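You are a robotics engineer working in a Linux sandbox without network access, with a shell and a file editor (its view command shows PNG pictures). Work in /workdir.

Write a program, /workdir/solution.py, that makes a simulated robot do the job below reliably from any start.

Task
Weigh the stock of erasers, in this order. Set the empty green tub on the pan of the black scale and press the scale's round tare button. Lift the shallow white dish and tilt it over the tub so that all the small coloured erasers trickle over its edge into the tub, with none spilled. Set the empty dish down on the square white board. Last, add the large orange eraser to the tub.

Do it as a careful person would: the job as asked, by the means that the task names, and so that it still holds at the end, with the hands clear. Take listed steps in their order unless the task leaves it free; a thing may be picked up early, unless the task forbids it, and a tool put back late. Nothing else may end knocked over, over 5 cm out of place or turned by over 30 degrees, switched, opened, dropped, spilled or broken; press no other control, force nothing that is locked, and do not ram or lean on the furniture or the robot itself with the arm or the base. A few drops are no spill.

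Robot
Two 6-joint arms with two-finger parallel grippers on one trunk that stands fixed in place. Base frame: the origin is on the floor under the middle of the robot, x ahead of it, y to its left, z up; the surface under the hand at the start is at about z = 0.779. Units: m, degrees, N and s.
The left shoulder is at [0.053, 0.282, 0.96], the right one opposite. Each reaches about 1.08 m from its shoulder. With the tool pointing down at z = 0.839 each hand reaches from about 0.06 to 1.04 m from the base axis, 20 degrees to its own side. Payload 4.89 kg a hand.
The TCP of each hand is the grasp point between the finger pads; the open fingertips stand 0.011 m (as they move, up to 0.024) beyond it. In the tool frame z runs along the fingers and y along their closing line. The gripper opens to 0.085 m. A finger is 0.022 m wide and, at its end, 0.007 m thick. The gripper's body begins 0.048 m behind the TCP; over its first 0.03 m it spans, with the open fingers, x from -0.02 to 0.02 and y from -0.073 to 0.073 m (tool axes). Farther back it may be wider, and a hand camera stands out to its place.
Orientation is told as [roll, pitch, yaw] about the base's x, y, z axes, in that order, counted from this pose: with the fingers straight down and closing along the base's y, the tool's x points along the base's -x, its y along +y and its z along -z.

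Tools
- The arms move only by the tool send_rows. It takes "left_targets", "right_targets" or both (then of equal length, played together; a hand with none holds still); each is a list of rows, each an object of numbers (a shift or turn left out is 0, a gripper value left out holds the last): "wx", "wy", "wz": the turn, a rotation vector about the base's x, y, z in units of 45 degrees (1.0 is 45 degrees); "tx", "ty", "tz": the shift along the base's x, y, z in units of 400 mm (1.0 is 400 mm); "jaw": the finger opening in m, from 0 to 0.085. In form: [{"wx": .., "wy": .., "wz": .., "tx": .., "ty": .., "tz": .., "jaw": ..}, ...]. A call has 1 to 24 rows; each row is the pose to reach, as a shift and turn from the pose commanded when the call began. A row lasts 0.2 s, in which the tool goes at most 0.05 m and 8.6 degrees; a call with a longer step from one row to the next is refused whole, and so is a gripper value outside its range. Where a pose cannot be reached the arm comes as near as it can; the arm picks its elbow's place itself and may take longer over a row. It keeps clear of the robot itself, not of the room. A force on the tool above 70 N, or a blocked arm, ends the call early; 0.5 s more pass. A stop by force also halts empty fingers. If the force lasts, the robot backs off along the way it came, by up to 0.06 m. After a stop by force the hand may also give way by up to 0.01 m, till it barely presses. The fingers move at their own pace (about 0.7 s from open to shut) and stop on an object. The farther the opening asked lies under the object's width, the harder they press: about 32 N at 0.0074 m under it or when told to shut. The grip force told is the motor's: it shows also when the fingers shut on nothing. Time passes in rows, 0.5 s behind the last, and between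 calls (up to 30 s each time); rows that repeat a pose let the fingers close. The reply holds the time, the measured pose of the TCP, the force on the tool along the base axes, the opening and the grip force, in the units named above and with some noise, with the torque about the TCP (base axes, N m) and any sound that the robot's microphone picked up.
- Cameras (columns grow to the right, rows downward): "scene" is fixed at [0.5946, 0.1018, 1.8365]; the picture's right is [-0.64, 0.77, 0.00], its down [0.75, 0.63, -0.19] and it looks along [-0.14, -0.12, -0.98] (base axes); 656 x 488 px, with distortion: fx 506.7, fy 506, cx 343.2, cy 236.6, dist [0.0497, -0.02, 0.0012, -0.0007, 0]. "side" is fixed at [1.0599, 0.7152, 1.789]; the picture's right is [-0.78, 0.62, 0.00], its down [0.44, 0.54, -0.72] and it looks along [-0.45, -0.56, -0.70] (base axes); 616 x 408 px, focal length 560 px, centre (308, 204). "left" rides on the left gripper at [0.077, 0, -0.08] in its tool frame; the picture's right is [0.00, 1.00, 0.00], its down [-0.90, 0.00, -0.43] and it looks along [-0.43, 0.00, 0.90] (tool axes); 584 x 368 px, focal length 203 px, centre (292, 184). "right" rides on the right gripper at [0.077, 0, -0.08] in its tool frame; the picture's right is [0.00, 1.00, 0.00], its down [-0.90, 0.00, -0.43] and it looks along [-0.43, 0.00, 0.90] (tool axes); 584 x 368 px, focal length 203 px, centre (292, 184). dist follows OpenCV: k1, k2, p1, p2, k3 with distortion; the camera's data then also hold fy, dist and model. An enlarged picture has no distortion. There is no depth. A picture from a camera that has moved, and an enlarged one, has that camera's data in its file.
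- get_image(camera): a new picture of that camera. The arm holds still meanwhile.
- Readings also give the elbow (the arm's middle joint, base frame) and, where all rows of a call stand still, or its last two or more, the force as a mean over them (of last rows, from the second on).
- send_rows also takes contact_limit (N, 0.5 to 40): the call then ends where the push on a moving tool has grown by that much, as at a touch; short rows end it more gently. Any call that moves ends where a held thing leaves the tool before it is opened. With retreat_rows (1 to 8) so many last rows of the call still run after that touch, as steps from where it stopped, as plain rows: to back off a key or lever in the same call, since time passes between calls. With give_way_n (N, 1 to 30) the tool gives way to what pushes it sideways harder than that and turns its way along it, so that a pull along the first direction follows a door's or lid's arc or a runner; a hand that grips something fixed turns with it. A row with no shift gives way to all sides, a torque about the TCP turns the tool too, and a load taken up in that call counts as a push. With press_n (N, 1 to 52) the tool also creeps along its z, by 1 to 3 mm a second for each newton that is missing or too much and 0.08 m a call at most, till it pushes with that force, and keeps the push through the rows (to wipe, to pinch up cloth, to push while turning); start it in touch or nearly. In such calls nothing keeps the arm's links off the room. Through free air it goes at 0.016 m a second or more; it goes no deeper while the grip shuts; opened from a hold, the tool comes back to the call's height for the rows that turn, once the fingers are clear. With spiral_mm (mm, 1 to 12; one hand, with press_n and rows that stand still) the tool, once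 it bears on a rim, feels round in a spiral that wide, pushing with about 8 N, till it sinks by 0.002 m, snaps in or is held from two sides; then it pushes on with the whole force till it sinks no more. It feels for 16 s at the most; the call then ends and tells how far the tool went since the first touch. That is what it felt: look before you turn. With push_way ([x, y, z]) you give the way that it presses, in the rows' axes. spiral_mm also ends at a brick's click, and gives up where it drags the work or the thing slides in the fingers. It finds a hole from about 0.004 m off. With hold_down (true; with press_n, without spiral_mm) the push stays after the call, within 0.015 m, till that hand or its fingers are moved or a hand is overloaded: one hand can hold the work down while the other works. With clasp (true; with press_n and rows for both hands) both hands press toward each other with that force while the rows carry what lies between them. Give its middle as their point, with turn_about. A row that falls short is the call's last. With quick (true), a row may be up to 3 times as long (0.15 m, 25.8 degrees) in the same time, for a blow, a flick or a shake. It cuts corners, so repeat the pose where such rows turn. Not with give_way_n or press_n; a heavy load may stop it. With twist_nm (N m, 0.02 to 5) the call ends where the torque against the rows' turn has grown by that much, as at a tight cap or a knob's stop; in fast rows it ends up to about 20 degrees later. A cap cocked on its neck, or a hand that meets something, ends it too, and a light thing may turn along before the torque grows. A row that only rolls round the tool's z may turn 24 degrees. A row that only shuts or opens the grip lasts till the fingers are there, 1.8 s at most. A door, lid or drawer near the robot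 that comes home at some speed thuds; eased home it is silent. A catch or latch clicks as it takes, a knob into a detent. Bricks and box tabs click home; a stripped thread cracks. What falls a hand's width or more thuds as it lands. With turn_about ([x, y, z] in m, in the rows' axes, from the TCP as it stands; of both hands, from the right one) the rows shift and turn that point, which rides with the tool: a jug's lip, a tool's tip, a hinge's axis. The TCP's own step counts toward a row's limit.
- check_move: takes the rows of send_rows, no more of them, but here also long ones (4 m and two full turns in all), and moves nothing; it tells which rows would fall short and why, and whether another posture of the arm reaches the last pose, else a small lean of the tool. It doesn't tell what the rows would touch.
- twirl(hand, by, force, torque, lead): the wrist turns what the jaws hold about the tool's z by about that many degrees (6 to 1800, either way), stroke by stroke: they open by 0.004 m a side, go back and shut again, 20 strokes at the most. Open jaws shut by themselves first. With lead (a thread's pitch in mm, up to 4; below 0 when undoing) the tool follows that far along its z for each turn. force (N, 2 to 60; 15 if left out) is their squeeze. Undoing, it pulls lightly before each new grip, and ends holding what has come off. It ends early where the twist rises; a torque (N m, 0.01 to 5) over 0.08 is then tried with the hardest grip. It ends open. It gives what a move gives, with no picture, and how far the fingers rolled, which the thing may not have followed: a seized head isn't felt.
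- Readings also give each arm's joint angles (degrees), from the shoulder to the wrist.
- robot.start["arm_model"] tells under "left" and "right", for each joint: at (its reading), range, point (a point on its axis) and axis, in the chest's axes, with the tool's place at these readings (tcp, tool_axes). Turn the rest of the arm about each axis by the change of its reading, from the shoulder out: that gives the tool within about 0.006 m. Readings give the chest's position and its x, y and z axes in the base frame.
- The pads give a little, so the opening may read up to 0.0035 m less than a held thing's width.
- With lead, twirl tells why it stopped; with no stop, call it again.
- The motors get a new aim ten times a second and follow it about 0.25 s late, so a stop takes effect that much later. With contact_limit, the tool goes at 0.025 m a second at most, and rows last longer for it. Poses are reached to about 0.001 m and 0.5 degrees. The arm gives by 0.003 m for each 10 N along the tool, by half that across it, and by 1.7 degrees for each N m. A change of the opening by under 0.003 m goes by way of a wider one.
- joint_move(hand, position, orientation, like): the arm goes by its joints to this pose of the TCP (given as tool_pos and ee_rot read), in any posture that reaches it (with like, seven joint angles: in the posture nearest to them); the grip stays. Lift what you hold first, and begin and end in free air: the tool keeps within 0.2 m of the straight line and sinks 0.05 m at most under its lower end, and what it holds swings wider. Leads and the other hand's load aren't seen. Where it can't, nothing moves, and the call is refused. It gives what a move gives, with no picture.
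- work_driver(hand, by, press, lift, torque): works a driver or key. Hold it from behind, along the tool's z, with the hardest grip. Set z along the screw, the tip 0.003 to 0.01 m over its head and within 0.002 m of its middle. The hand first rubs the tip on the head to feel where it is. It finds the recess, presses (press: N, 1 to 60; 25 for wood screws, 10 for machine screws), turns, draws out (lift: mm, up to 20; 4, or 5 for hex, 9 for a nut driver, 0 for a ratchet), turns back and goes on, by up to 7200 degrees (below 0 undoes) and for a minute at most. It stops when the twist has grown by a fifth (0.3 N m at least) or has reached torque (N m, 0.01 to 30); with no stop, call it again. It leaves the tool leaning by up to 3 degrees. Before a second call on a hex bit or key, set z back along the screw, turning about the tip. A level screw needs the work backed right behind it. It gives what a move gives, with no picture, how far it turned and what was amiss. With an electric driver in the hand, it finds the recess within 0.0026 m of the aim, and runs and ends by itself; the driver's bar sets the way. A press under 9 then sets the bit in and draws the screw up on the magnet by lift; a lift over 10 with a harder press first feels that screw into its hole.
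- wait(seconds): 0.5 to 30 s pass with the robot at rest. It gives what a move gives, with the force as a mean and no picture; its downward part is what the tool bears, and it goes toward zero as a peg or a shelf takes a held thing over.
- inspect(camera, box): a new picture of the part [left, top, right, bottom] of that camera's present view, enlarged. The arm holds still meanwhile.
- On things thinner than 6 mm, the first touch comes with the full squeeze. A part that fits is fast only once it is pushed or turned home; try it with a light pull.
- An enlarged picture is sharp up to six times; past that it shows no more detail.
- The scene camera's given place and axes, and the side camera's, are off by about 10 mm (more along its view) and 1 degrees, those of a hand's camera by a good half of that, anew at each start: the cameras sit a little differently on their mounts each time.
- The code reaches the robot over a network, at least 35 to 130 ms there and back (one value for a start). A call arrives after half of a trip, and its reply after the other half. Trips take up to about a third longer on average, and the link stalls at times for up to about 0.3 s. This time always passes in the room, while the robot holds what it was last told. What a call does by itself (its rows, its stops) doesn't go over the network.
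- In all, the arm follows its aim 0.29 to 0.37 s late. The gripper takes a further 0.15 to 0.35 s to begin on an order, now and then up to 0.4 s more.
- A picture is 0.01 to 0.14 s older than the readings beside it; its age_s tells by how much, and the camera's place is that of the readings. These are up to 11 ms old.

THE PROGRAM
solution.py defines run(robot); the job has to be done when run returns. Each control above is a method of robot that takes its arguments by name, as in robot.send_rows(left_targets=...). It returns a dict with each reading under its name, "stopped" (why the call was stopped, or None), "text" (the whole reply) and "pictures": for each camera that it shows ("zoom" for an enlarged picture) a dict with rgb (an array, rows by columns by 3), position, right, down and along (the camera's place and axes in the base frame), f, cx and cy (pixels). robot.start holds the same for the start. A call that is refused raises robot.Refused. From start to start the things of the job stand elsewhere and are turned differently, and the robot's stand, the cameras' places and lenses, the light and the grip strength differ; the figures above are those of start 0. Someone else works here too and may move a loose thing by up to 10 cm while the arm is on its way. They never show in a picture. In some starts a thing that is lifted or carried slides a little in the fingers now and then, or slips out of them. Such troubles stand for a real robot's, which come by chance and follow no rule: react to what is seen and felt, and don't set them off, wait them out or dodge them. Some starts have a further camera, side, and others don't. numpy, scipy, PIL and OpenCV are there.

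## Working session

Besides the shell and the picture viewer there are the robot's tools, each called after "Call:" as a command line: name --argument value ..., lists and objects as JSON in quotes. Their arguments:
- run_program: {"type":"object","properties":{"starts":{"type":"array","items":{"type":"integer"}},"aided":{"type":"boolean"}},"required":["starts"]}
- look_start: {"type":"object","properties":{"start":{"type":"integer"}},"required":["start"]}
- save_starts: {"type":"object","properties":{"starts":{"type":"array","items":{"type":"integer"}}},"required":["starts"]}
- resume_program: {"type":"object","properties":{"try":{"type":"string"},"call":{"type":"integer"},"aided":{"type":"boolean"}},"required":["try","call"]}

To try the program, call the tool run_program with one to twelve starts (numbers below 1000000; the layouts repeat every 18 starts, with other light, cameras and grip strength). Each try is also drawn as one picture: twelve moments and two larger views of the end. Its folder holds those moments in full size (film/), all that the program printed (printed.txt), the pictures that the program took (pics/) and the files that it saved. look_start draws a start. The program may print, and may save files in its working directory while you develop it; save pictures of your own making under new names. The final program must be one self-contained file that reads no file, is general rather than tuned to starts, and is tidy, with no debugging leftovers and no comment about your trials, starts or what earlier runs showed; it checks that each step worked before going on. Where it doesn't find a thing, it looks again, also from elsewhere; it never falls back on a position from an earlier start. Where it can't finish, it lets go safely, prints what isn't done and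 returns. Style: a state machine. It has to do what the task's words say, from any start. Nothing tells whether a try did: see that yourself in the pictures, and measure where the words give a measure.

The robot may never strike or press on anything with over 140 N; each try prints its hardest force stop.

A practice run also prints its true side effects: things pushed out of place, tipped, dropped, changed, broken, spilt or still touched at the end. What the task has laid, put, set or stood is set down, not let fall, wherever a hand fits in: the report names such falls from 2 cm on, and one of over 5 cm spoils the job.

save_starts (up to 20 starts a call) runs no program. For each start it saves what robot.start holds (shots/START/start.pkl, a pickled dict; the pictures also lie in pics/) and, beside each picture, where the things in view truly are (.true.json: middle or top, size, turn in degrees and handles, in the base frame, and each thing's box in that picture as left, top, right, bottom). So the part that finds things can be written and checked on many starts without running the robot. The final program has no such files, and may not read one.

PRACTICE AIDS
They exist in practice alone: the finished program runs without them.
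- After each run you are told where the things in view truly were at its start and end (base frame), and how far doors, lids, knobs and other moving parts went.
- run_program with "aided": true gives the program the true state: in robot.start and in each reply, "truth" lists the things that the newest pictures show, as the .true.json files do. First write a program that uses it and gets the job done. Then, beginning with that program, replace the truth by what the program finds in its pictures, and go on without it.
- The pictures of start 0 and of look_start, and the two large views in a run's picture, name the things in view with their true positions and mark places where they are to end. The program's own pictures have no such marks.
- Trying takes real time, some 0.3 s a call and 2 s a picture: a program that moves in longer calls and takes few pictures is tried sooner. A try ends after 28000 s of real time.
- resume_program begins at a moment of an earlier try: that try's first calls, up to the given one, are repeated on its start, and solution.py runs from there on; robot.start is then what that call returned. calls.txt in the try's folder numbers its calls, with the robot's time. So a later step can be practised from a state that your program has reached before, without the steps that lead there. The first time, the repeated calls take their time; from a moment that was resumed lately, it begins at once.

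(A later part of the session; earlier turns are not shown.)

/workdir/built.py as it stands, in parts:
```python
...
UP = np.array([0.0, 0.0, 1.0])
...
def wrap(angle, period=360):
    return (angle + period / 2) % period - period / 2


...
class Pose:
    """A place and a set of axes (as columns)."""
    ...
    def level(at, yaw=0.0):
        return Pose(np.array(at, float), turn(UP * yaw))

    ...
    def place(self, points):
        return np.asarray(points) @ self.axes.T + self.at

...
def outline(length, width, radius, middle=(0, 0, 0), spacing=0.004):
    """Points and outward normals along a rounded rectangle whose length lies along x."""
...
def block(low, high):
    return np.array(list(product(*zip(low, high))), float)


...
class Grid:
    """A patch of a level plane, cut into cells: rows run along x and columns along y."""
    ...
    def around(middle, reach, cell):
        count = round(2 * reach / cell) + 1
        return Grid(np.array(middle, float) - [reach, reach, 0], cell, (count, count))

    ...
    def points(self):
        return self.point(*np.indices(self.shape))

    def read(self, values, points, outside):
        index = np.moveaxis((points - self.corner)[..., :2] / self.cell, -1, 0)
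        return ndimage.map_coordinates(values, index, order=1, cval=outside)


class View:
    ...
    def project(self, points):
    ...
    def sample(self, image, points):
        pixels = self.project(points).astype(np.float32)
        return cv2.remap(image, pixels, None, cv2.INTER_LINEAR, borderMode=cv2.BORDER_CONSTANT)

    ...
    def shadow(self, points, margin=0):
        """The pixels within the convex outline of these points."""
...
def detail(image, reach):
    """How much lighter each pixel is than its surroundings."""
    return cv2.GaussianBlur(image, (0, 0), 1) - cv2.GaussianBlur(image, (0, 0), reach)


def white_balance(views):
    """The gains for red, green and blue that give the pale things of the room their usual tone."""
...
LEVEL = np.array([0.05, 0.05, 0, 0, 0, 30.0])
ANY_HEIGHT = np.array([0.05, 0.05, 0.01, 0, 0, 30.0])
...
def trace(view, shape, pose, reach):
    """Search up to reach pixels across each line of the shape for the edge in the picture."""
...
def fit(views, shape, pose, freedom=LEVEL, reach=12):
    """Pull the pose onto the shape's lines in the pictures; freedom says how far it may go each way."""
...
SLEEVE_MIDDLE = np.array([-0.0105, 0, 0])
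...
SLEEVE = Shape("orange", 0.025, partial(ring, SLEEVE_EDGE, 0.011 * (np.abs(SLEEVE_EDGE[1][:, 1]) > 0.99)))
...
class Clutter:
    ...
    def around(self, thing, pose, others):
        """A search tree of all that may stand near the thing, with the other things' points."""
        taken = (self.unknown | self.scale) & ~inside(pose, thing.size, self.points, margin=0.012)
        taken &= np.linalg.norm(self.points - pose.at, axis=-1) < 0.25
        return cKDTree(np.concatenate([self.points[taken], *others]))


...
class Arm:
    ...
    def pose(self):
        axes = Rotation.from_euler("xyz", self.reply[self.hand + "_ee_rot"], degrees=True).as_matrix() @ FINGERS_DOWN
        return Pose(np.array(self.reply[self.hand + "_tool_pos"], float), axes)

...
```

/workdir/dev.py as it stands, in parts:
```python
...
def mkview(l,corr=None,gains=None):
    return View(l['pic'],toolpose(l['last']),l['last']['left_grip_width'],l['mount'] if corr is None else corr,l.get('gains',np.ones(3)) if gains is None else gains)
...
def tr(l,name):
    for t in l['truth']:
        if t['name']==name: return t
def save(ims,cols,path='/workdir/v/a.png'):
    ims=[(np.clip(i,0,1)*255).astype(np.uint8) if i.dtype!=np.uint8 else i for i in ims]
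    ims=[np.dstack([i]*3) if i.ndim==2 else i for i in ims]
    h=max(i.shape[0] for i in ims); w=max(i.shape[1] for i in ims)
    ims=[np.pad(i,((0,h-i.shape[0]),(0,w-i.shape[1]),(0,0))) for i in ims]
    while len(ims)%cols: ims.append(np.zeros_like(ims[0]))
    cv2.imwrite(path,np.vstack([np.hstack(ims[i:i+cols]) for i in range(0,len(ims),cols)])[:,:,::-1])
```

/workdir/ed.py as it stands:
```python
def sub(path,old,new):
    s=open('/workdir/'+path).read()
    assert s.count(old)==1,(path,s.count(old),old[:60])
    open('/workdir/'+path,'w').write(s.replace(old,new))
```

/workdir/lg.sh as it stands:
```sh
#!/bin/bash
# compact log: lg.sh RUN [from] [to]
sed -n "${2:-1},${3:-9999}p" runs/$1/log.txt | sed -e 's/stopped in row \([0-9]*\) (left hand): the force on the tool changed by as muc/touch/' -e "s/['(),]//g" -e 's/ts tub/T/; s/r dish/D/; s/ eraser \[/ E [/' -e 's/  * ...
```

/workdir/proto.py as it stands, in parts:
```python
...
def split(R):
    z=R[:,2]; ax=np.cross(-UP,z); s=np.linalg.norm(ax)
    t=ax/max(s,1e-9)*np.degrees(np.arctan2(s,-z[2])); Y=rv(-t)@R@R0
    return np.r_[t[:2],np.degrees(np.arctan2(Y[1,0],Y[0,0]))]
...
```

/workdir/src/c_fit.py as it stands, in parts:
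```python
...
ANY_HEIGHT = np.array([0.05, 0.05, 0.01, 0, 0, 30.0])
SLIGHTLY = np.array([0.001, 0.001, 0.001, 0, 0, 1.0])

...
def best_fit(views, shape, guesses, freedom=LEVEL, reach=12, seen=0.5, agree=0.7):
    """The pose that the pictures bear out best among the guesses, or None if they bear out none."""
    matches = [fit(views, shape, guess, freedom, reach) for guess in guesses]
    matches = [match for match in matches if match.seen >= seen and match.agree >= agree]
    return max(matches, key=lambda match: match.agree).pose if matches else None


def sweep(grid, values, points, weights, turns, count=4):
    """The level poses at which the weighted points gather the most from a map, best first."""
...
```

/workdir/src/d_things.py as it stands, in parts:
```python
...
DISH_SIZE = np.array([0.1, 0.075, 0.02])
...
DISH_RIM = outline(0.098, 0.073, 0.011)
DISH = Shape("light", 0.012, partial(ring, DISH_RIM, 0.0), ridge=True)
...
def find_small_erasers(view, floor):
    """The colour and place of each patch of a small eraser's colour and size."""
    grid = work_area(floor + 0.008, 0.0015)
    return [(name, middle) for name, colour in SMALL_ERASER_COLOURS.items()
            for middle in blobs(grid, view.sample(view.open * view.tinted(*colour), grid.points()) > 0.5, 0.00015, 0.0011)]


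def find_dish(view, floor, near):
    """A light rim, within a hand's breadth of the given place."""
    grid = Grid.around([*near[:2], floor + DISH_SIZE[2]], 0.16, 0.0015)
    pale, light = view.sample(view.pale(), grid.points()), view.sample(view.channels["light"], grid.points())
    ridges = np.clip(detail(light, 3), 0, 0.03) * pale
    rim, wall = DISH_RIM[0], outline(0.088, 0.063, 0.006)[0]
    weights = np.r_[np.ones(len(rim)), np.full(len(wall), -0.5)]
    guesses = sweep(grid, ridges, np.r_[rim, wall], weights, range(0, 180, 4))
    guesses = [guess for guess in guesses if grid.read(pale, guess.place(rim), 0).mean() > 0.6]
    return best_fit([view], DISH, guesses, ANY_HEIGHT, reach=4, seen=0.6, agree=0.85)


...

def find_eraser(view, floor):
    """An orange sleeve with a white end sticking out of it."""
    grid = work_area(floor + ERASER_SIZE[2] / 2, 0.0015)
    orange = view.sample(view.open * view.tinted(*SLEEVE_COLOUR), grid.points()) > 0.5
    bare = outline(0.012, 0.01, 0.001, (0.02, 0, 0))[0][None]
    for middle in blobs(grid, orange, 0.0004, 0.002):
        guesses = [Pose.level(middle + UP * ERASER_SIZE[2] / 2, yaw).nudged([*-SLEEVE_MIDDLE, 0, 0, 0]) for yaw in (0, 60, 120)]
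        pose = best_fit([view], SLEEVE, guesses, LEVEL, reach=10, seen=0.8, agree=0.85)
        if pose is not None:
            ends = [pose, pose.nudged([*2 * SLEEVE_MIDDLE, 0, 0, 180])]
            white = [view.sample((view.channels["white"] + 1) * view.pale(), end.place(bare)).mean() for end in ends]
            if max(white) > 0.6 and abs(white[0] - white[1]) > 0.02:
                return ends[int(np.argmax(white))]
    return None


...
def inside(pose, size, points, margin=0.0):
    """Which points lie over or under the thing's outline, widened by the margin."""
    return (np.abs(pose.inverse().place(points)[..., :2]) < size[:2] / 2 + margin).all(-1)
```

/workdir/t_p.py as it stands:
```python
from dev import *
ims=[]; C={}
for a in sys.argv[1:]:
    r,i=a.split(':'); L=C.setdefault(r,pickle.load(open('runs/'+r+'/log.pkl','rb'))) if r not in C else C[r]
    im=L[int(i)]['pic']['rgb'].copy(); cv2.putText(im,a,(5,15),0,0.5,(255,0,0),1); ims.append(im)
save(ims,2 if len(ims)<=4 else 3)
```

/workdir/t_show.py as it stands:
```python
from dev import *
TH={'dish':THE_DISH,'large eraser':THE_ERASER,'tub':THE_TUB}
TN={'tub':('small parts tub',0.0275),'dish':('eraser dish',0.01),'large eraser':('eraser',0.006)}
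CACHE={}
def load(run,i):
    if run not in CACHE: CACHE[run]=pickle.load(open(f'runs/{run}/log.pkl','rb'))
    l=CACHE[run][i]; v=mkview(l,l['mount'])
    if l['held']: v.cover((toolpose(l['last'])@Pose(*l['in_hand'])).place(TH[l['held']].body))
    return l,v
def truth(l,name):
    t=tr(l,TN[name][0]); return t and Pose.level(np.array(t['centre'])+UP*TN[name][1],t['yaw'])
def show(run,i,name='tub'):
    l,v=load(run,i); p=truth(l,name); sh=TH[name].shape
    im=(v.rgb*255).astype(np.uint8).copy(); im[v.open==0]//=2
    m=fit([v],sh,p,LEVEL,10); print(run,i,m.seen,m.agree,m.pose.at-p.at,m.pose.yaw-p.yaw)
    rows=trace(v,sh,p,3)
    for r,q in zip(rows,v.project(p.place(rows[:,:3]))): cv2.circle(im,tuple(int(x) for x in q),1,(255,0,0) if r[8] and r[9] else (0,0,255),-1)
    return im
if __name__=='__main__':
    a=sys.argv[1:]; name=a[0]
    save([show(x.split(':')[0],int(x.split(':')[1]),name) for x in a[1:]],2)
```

View /workdir/v/a.png

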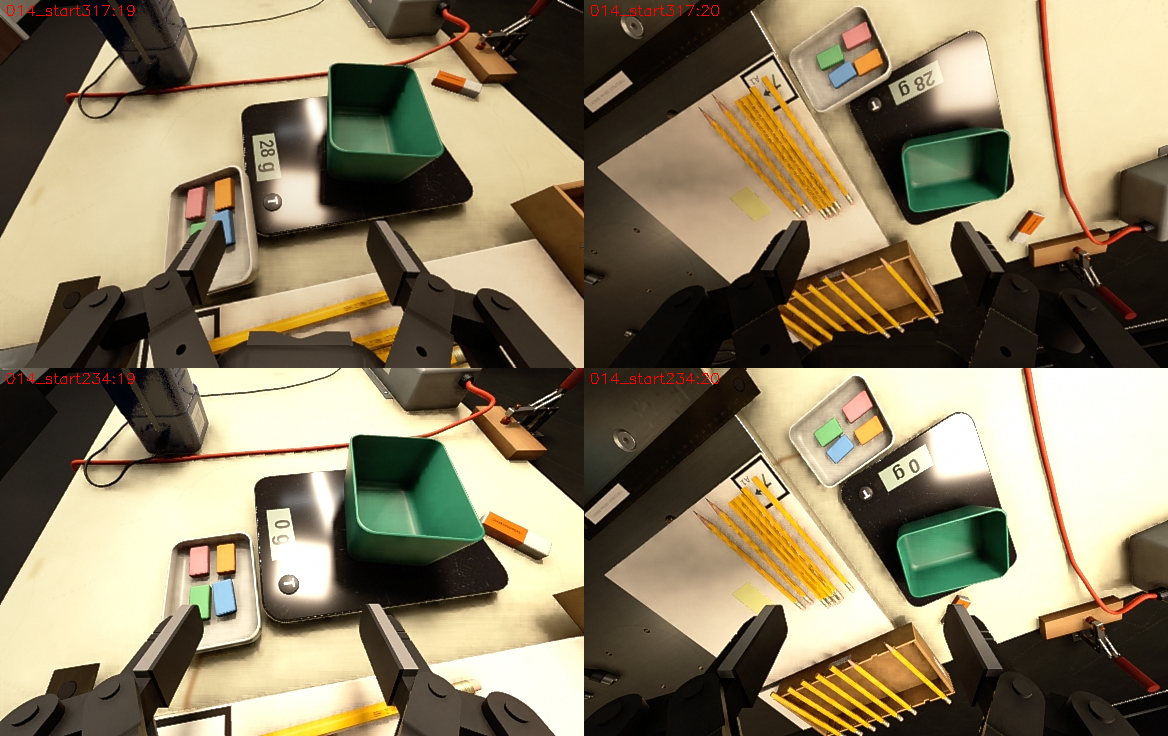

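```bash
cd /workdir && for r in 323 202; do echo "#### $r"; n=$(grep -n "== add_eraser" runs/014_start$r/log.txt | sed -n 2p | cut -d: -f1); ./lg.sh 014_start$r $n $((n+19)) | grep -v " area " | sed 's/D \[[^;]*;//' | cut -c1-150; done; grep -E "touch|stop|choose" runs/014_start323/log.txt | tail -14 | sed 's/stopped in row.*muc//' | cut -c1-110
```

```text
#### 323
 191.1 == add_eraser
 194.2 pic 34 T [0.66 0.18 0.805] y-104.0 t0;  E [0.849 0.214 0.766] y26.0 t0;
 194.2 spot large E [0.8486 0.2126 0.7724] y26 t0
 194.2 choose_grip large eraser 0 [9.0 -18.0 26.0]
 198.1 pic 35 T [0.66 0.18 0.805] y-104.0 t0;  E [0.849 0.214 0.766] y26.0 t0;
 198.1 spot large E [0.8484 0.2125 0.7724] y26 t0
 208.8 pic 36 T [0.66 0.18 0.805] y-104.0 t0;  E [0.85 0.212 0.787] y26.0 t0;
 208.8 gauge [0.8516 0.212 0.7907] y26 t1 slide [-2.0 -1.0 3.0] [-0.0 -1.0 -0.0] 0.0219
 214.2 pic 37 T [0.66 0.18 0.805] y-104.0 t0;  E [0.658 0.179 0.865] y-14.0 t1;
 214.2 gauge [0.6577 0.1787 0.8714] y-14 t1 slide [-0.0 -1.0 1.0] [-0.0 0.0 0.0] 0.0219
 214.2 follow_tub True [0.6595 0.1789 0.8334] y75 t0
 215.7 stop touch [] [0.6559 0.1818 0.8407] [0.0 -0.2 -0.6]
 224.8 pic 38 T [0.662 0.183 0.805] y-104.0 t0;  E [0.848 0.212 0.788] y26.0 t0;
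 224.8 gauge [0.85 0.2114 0.7925] y26 t1 slide [-1.0 -1.0 2.0] [-0.0 -1.0 0.0] 0.0219
 226.3 stop touch [] [0.8435 0.2104 0.7891] [-0.4 -1.0 1.2]
 233.1 free_hand "Setbackthe hand does not fit into the tub"
 233.1 == check_tub
 237.8 pic 39 T [0.662 0.183 0.805] y-104.0 t0;  E [0.847 0.212 0.766] y26.0 t0;
 237.8 spot tub [0.6611 0.1819 0.8334] y75 t0
#### 202
 194.6 == add_eraser
 198.1 pic 33 T [0.706 0.18 0.805] y75.0 t0;  E [0.885 0.076 0.766] y9.0 t0;
 198.1 spot large eraser None
 202.0 pic 34 T [0.706 0.18 0.805] y75.0 t0;  E [0.885 0.076 0.766] y9.0 t0;
 202.0 spot large eraser None
 207.5 pic 35 T [0.706 0.18 0.805] y75.0 t0;  E [0.885 0.076 0.766] y9.0 t0;
 207.5 spot large eraser None
 211.0 pic 36 T [0.706 0.18 0.805] y75.0 t0;  E [0.885 0.076 0.766] y9.0 t0;
 211.0 spot large eraser None
 215.2 pic 37 T [0.706 0.18 0.805] y75.0 t0;  E [0.885 0.076 0.766] y9.0 t0;
 215.2 spot large eraser None
 219.4 pic 38 T [0.706 0.18 0.805] y75.0 t0;  E [0.885 0.076 0.766] y9.0 t0;
 219.4 spot large eraser None
 219.4 check left hand would fall short: row 2 3 row 2: joint 3 at its end 1 is at the shoulder; short by 0.023 m and 5.0 degrees; no clear posture re
 221.7 free_hand "Setbackthe large eraser is nowhere to be seen"
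 221.7 == check_tub
 225.4 pic 39 T [0.706 0.18 0.805] y75.0 t0;  E [0.885 0.076 0.766] y9.0 t0;
 225.4 spot tub [0.7042 0.1804 0.8332] y75 t0
 325.4    stop  [] [0.6562, 0.1831, 0.8415] [0.1, -0.3, 0.3]
 335.9    stop  [] [0.8357, 0.2075, 0.7897] [-0.1, 0.3, 0.7]
 358.8    choose_grip ('large eraser', 0, [8.0, -18.0, 25.0])
 381.3    stop  [] [0.6649, 0.1813, 0.8394] [-0.6, 0.6, 0.6]
 392.7    stop  [] [0.8337, 0.2052, 0.789] [-0.5, 0.2, 0.7]
 415.3    choose_grip ('large eraser', 0, [8.0, -18.0, 25.0])
 436.4    stop  [] [0.655, 0.1823, 0.8403] [1.0, 0.3, 0.1]
 447.5    stop  [] [0.8326, 0.2044, 0.7887] [0.5, 0.0, -0.4]
 470.4    choose_grip ('large eraser', 0, [8.0, -18.0, 25.0])
 492.1    stop  [] [0.6573, 0.1835, 0.8399] [0.5, -0.9, 1.2]
 503.0    stop  [] [0.8309, 0.2033, 0.7878] [-0.3, 0.7, -0.3]
 525.6    choose_grip ('large eraser', 1, [2.0, -5.0, 25.0])
 546.8    stop  [] [0.6594, 0.1828, 0.84] [0.0, -0.8, 0.7]
 557.3    stop  [] [0.8325, 0.2038, 0.7874] [0.3, 0.3, 1.2]
```

```bash
cd /workdir && python t_p.py 014_start323:37 014_start323:39 014_start202:33 014_start202:35; grep -E "stop" runs/014_start323/log.txt | sed -n 5p | cut -c1-250; tail -5 runs/014_start323/calls.txt | cut -c1-200; grep -n -i "changed" runs/014_start323/calls.txt | sed -n 4,6p | cut -c1-400
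```

```text
 226.3    stop stopped in row 11 (left hand): the force on the tool changed by as muc [] [0.8435, 0.2104, 0.7891] [-0.4, -1.0, 1.2]
333 557.3 s send_rows
334 560.1 s send_rows
335 561.8 s send_rows
336 563.8 s send_rows
337 565.7 s send_rows
```

View /workdir/v/a.png

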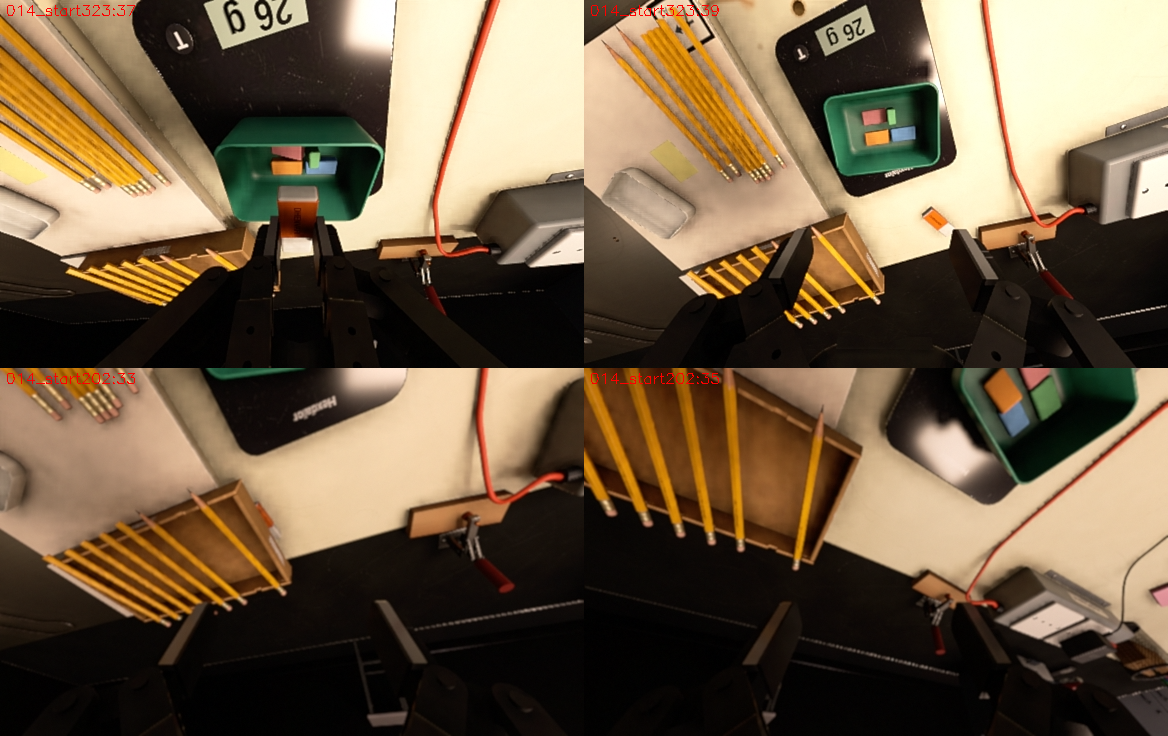

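```bash
cd /workdir && cat > t_crop.py <<'EOF'
from t_show import *
name=sys.argv[1]; ims=[]
for a in sys.argv[2:]:
    r,i=a.split(':'); l,v=load(r,int(i)); p=truth(l,name)
    if p is None: print(a,'no truth'); continue
    sh=TH[name].shape; m=fit([v],sh,p,ANY_HEIGHT,4); print(a,'seen %.2f agree %.2f'%(m.seen,m.agree),np.round((m.pose.at-p.at)*1000,1))
    c=v.project(p.at).astype(int); R=int(0.075*203/np.linalg.norm(p.at-v.camera.at)*(1 if name=='dish' else 0.7))+4
    im=np.pad((v.rgb*255).astype(np.uint8),((200,200),(200,200),(0,0)))[c[1]+200-R:c[1]+200+R,c[0]+200-R:c[0]+200+R]
    k=280/(2*R); im=cv2.resize(im,(280,280),interpolation=cv2.INTER_CUBIC); im2=im.copy()
    rows=trace(v,sh,m.pose,2)
    for q,x in zip(rows,v.project(m.pose.place(rows[:,:3]))): cv2.circle(im2,tuple(int(z) for z in (x-c+R+0.5)*k),1,(0,255,0) if q[8] and q[9] else (0,0,255),-1)
    ims.append(np.vstack([im,im2]))
save(ims,5)
EOF
python t_crop.py "large eraser" 014_start202:{33,34,36,37,38}; cp v/a.png v/b.png; python t_crop.py dish 014_start234:{19,20,21,22,23}; python -c "
import cv2,numpy as np
a,b=cv2.imread('v/a.png'),cv2.imread('v/b.png'); w=max(a.shape[1],b.shape[1]); f=lambda x:np.pad(x,((0,0),(0,w-x.shape[1]),(0,0)))
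cv2.imwrite('v/a.png',np.vstack([f(b),f(a)]))"
```

```text
014_start202:33 seen 1.00 agree 0.39 [ 0.3 -2.1 -4.2]
014_start202:34 seen 1.00 agree 0.44 [ 1.  -5.3 -8. ]
014_start202:36 seen 1.00 agree 0.40 [-1.7 -0.7 -1. ]
014_start202:37 seen 1.00 agree 0.43 [-4.9 -0.2  0.6]
014_start202:38 seen 1.00 agree 0.35 [-2.9 16.5 -0.3]
014_start234:19 seen 0.81 agree 1.00 [ 0.4  0.8 -0.1]
014_start234:20 seen 1.00 agree 1.00 [ 0.1  1.1 -0.6]
014_start234:21 seen 1.00 agree 0.99 [ 0.   1.  -0.5]
014_start234:22 seen 1.00 agree 1.00 [ 0.3  0.9 -0.6]
014_start234:23 seen 0.00 agree 0.00 [0. 0. 0.]
```

View /workdir/v/a.png

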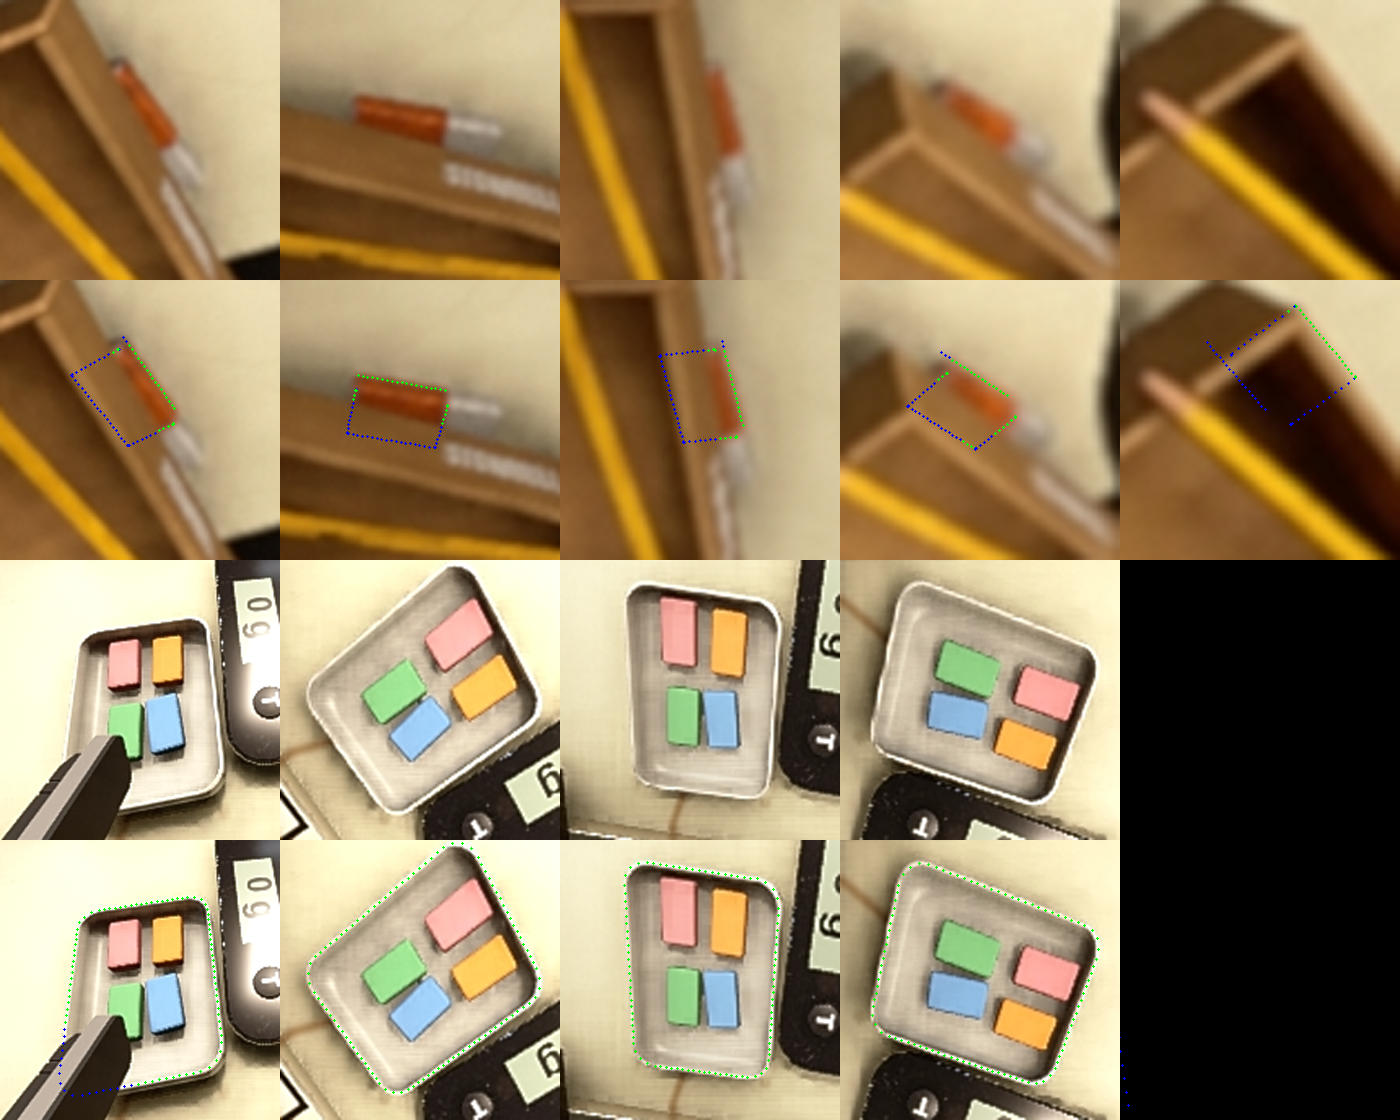

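```bash
cd /workdir && cp -r src src_v2 && cat > e2.py <<'EOF'
from ed import sub
sub('src/c_fit.py','''SLIGHTLY =''','''ANY_TILT = np.array([0.05, 0.05, 0.02, 15, 15, 30.0])
SLIGHTLY =''')
s=open('src/d_things.py').read()
a=s.index('def find_dish'); b=s.index('def find_eraser')
s=s[:a]+'''def find_dish(view, desk, near):
    """A light rim within a hand's breadth of the given place: on the desk, on something low, or propped on it."""
    rim, wall = DISH_RIM[0], outline(0.088, 0.063, 0.006)[0]
    weights = np.r_[np.ones(len(rim)), np.full(len(wall), -0.5)]
    guesses = []
    for rise in (0, 0.012, 0.025):
        grid = Grid.around([*near[:2], desk + rise + DISH_SIZE[2]], 0.16, 0.0015)
        pale, light = (view.sample(image, grid.points()) for image in (view.pale(), view.channels["light"]))
        ridges = np.clip(detail(light, 3), 0, 0.03) * pale
        guesses += [guess for guess in sweep(grid, ridges, np.r_[rim, wall], weights, range(0, 180, 4))
                    if grid.read(pale, guess.place(rim), 0).mean() > 0.6]
    return best_fit([view], DISH, guesses, ANY_TILT, reach=7, seen=0.6, agree=0.85)


def find_full_dish(view, desk):
    spots = np.array([middle for name, middle in find_small_erasers(view, desk) if name != "orange"]).reshape(-1, 3)
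    company = (np.linalg.norm(spots[:, None] - spots, axis=2) < DISH_SIZE[0]).sum(1)
    dish = find_dish(view, desk, spots[np.argmax(company)]) if len(spots) else None
    return dish if dish is not None and inside(dish, DISH_SIZE, spots).any() else None


'''+s[b:]
open('src/d_things.py','w').write(s)
EOF
python e2.py; cat > t_dish.py <<'EOF'
from t_show import *
import os
from multiprocessing import Pool
def job(r):
    L=pickle.load(open(r+'/log.pkl','rb')); raw=[mkview(l,np.zeros(6),np.ones(3)) for l in L[:7]]; g=white_balance(raw)
    if len(L)<8: return []
    m=L[7]['mount']; out=[]; n=0
    for i,l in enumerate(L[:60]):
        t=tr(l,'eraser dish')
        if l['held'] or not t or (i>6 and l['tag'] not in('take_dish','put_dish','check_dish','return_dish')): continue
        v=mkview(l,m,g); p=Pose.level(np.array(t['centre'])+UP*0.01,t['yaw'])
        seen=(v.sample(v.open,p.place(DISH_RIM[0])[None])>0.9).mean()
        if seen<0.7: continue
        full=t['centre'][1]>0; t0=time.time()
        q=find_full_dish(v,0.76) if full else find_dish(v,0.76,p.at+[0.03,0.03,0])
        d=np.linalg.norm(p.at-v.camera.at)
        out.append((r[5:],i,t['tilt'],d,time.time()-t0,*([np.nan]*5 if q is None else [*(q.at-p.at)*1000,wrap(q.yaw-p.yaw,180),q.tilt])))
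    return out
R=sorted(glob.glob('runs/009*')+glob.glob('runs/01*'))
if len(sys.argv)>1: R=[r for r in R if any(a in r for a in sys.argv[1:])]
O=sum(Pool(2).map(job,R),[]); pickle.dump(O,open('v/dish.pkl','wb'))
A=np.array([o[1:] for o in O]); lev=A[:,1]<2; ok=~np.isnan(A[:,4])
print(len(A),'time',A[:,3].mean())
for lo,hi in((0,0.2),(0.2,0.33),(0.33,0.45),(0.45,1)):
    k=lev&(A[:,2]>lo)&(A[:,2]<=hi)
    if (k&ok).any(): print(lo,hi,k.sum(),'found',(k&ok).sum(),'pct',np.round(np.percentile(np.abs(A[k&ok,4:]),[50,95,100],axis=0),1).tolist())
print([(o[0][4:],o[1],round(o[3],2)) for o in O if np.isnan(o[5]) and o[3]<0.4][:30])
for o in [o for o in O if o[2]>=2][:14]: print(o[0],o[1],o[2],np.round(o[3:],2))
EOF
python t_dish.py
```

```text
230 time 1.298470470179682
0 0.2 66 found 65 pct [[0.4, 0.6, 0.5, 0.1, 0.7], [0.9, 1.4, 1.1, 0.5, 1.0], [1.2, 3.0, 1.8, 0.6, 3.4]]
0.2 0.33 72 found 72 pct [[0.4, 0.7, 0.8, 0.2, 1.3], [0.9, 1.2, 2.2, 0.6, 3.0], [1.4, 1.6, 3.6, 1.0, 4.0]]
0.33 0.45 82 found 82 pct [[0.5, 0.7, 1.0, 0.2, 1.5], [1.4, 2.0, 3.2, 0.5, 2.4], [2.3, 3.1, 4.4, 0.6, 3.7]]
[('start240', 16, np.float64(0.17)), ('start317', 19, np.float64(0.18))]
014_start317 19 16 [0.18 1.06  nan  nan  nan  nan  nan]
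014_start317 20 16 [ 0.26  1.29 -0.02 -0.18 -0.44 -1.05  9.09]
014_start317 21 16 [ 0.27  1.13  1.07  0.04  1.54 -1.62  8.87]
014_start317 22 16 [ 0.26  1.25 -0.   -0.26 -0.52 -0.41  8.02]
014_start317 24 16 [ 0.41  1.14 -2.88  0.78 -0.4  -0.08 15.66]
014_start317 25 16 [ 0.18  1.23 -2.67  0.03 -1.32 -0.26 15.49]
014_start317 26 16 [ 0.26  1.26 -2.3  -0.29 -2.16 -0.22 13.62]
014_start317 27 16 [ 0.26  1.18 -1.89 -0.28 -0.93 -0.43 14.59]
014_start317 28 16 [ 0.26  1.22 -2.36 -0.51 -1.37 -0.28 14.04]
014_start317 30 16 [ 0.42  1.44 -2.69  1.13  0.27  0.28 15.95]
```

```bash
cd /workdir && cat > t_x.py <<'EOF'
from t_show import *
for r,i in (('013_start240',16),('014_start317',19)):
    l,v=load(r,i); p=truth(l,'dish'); print(r,l['tag'],p.at,[(n,np.round(m[:2],3).tolist()) for n,m in find_small_erasers(v,0.76)])
    print(fit([v],DISH,p,ANY_TILT,7).agree, find_dish(v,0.76,p.at))
EOF
python t_x.py; ./lg.sh 013_start240 | grep -A12 "== take_dish" | head -24 | sed 's/T \[[^;]*;//; s/E \[[^;]*;//' | cut -c1-120
```

```text
013_start240 take_dish [0.47 0.18 0.78] [('pink', [0.376, 0.329]), ('pink', [0.496, 0.505]), ('pink', [0.348, 0.207]), ('pink', [0.347, 0.167])]
1.0 Pose(at=array([0.4705, 0.18  , 0.7788]), axes=array([[ 0.0006, -1.    , -0.0036],
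       [ 0.9999,  0.0007, -0.0138],
       [ 0.0138, -0.0036,  0.9999]]))
014_start317 take_dish [0.6   0.109 0.79 ] [('pink', [0.58, 0.143]), ('pink', [1.231, 0.466]), ('pink', [0.445, 0.332]), ('pink', [0.922, 0.267]), ('pink', [0.404, 0.336]), ('orange', [0.936, 0.282]), ('orange', [0.607, 0.148]), ('orange', [0.704, 0.03])]
0.9054054054054054 Pose(at=array([0.6027, 0.1078, 0.7962]), axes=array([[-0.0653, -0.9757, -0.2091],
       [ 0.9954, -0.0783,  0.0544],
       [-0.0695, -0.2046,  0.9764]]))
 92.5 == take_dish
 96.0 pic 15  D [0.47 0.18 0.77] y-90.0 t0; 
 96.0 choose_grip dish 0 [55.0 -0.0 -90.0]
 101.2 pic 16  D [0.47 0.18 0.77] y-90.0 t0; 
 101.2 spot dish None
 107.8 pic 17  D [0.47 0.18 0.77] y-90.0 t0; 
 107.8 spot dish [0.4708 0.1799 0.7802] y90 t0
 118.2 stop stopped in row 5 left hand: the held thing left the tool; the comman [] [0.4712 0.1568 0.8006] [-0.4 0.5 0.0
 124.4 free_hand "Droppedit slipped out of the fingers"
 124.4 == take_dish
 124.4 choose_grip dish 0 [55.0 -0.0 -90.0]
 130.2 pic 18  D [0.47 0.177 0.77] y-89.0 t0; 
 130.2 spot dish [0.4705 0.177 0.7802] y91 t0
 139.5 pic 19  D [0.471 0.178 0.791] y-89.0 t0; 
 139.5 gauge [0.4716 0.1777 0.7992] y91 t2 slide [-1.0 1.0 2.0] [0.0 2.0 0.0] 0.0748
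 139.5 == pour
 139.5 pic 20  D [0.471 0.178 0.791] y-89.0 t0; 
 139.5 gauge [0.4716 0.1777 0.7991] y91 t2 slide [-1.0 1.0 2.0] [0.0 2.0 0.0] 0.0748
 139.5 erasers_in_dish [blue green pink]
 146.8 pic 21  D [0.691 0.102 0.853] y-102.0 t2; 
 146.8 gauge [0.6914 0.1021 0.8641] y78 t3 slide [1.0 1.0 0.0] [0.0 -1.0 0.0] 0.0748
 146.8 follow_tub True [0.7088 0.1792 0.8332] y78 t0
```

```bash
cd /workdir && cat > t_sl.py <<'EOF'
from t_show import *
ims=[]
for r in sorted(glob.glob('runs/009*')+glob.glob('runs/01*')):
    L=pickle.load(open(r+'/log.pkl','rb')); raw=[mkview(l,np.zeros(6),np.ones(3)) for l in L[:7]]; g=white_balance(raw)
    if len(L)<8: continue
    m=L[7]['mount']; E=[];T=[]
    for i,l in enumerate(L[:60]):
        t=tr(l,'eraser')
        if l['held'] or not t or t['centre'][2]>0.768 or l['tag'] not in('add_eraser',): continue
        v=mkview(l,m,g); p=truth(l,'large eraser')
        k=v.shadow(p.place(outline(0.034,0.018,0.001,SLEEVE_MIDDLE)[0]))&(v.open>0)
        if fit([v],SLEEVE,p,LEVEL,3).agree<0.85: continue
        E.append(np.c_[v.hue[k],v.saturation[k],v.value[k]])
        s=tr(L[0],'kitchen scale pan')['top']; o=np.array([s[0]-0.658,s[1]-0.18,0])
        k=v.shadow(block((0.79,0.05,0.785),(0.91,0.075,0.81))+o)&(v.open>0)&(v.saturation>0.35)&(v.hue<36)&(v.value>0.15)
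        T.append(np.c_[v.hue[k],v.saturation[k],v.value[k]])
    if E:
        E=np.concatenate(E);T=np.concatenate(T); f=lambda A,c,q:np.round(np.percentile(A[:,c],q),2 if c else 0).tolist()
        print(r[9:],'E',f(E,0,[10,50,90]),f(E,1,[10,50]),f(E,2,[50]),'T',f(T,0,[5,50]),f(T,1,[50,95]),f(T,2,[50]))
EOF
python t_sl.py | sed 's/\.0\([],]\)/\1/g; s/, / /g'
```

```text
start16 E [21 23 27] [0.88 0.95] [0.62] T [25 30] [0.77 0.98] [0.41]
start20 E [23 25 26] [0.85 0.94] [0.75] T [28 30] [0.78 0.9] [0.39]
start26 E [25 27 28] [0.85 0.93] [0.87] T [29 31] [0.75 0.85] [0.48]
start27 E [23 25 26] [0.86 0.93] [0.73] T [26 30] [0.78 0.91] [0.34]
start28 E [23 25 26] [0.86 0.93] [0.78] T [29 31] [0.75 0.86] [0.4]
start19 E [24 26 28] [0.8 0.88] [0.88] T [18 27] [0.89 0.99] [0.31]
start222 E [23 25 26] [0.76 0.94] [0.71] T [30 32] [0.71 0.77] [0.47]
start232 E [23 24 25] [0.89 0.95] [0.69] T [24 31] [0.8 0.96] [0.36]
start24 E [24 25 27] [0.88 0.94] [0.82] T [30 32] [0.72 0.78] [0.52]
start240 E [24 26 29] [0.85 0.93] [0.93] T [30 32] [0.69 0.77] [0.69]
start25 E [25 29 33] [0.81 0.92] [1] T [23 31] [0.8 0.92] [0.49]
start202 E [23 24 26] [0.8 0.95] [0.67] T [29 31] [0.76 0.87] [0.38]
start204 E [24 26 28] [0.86 0.93] [0.88] T [30 32] [0.68 0.76] [0.56]
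start245 E [22 25 27] [0.63 0.76] [0.97] T [30 31] [0.73 0.84] [0.52]
start306 E [23 25 27] [0.85 0.95] [0.79] T [22 31] [0.79 1] [0.35]
start307 E [24 25 27] [0.83 0.89] [0.79] T [18 28] [0.88 0.99] [0.28]
start315 E [25 26 28] [0.83 0.89] [0.89] T [29 31] [0.73 0.89] [0.47]
start316 E [26 28 29] [0.85 0.91] [0.98] T [31 33] [0.73 0.84] [0.52]
start318 E [24 25 26] [0.89 0.95] [0.62] T [22 31] [0.82 0.95] [0.27]
start319 E [24 26 27] [0.84 0.91] [0.86] T [21 30] [0.82 0.96] [0.36]
start323 E [24 26 29] [0.8 0.88] [0.89] T [23 30] [0.8 0.93] [0.38]
```

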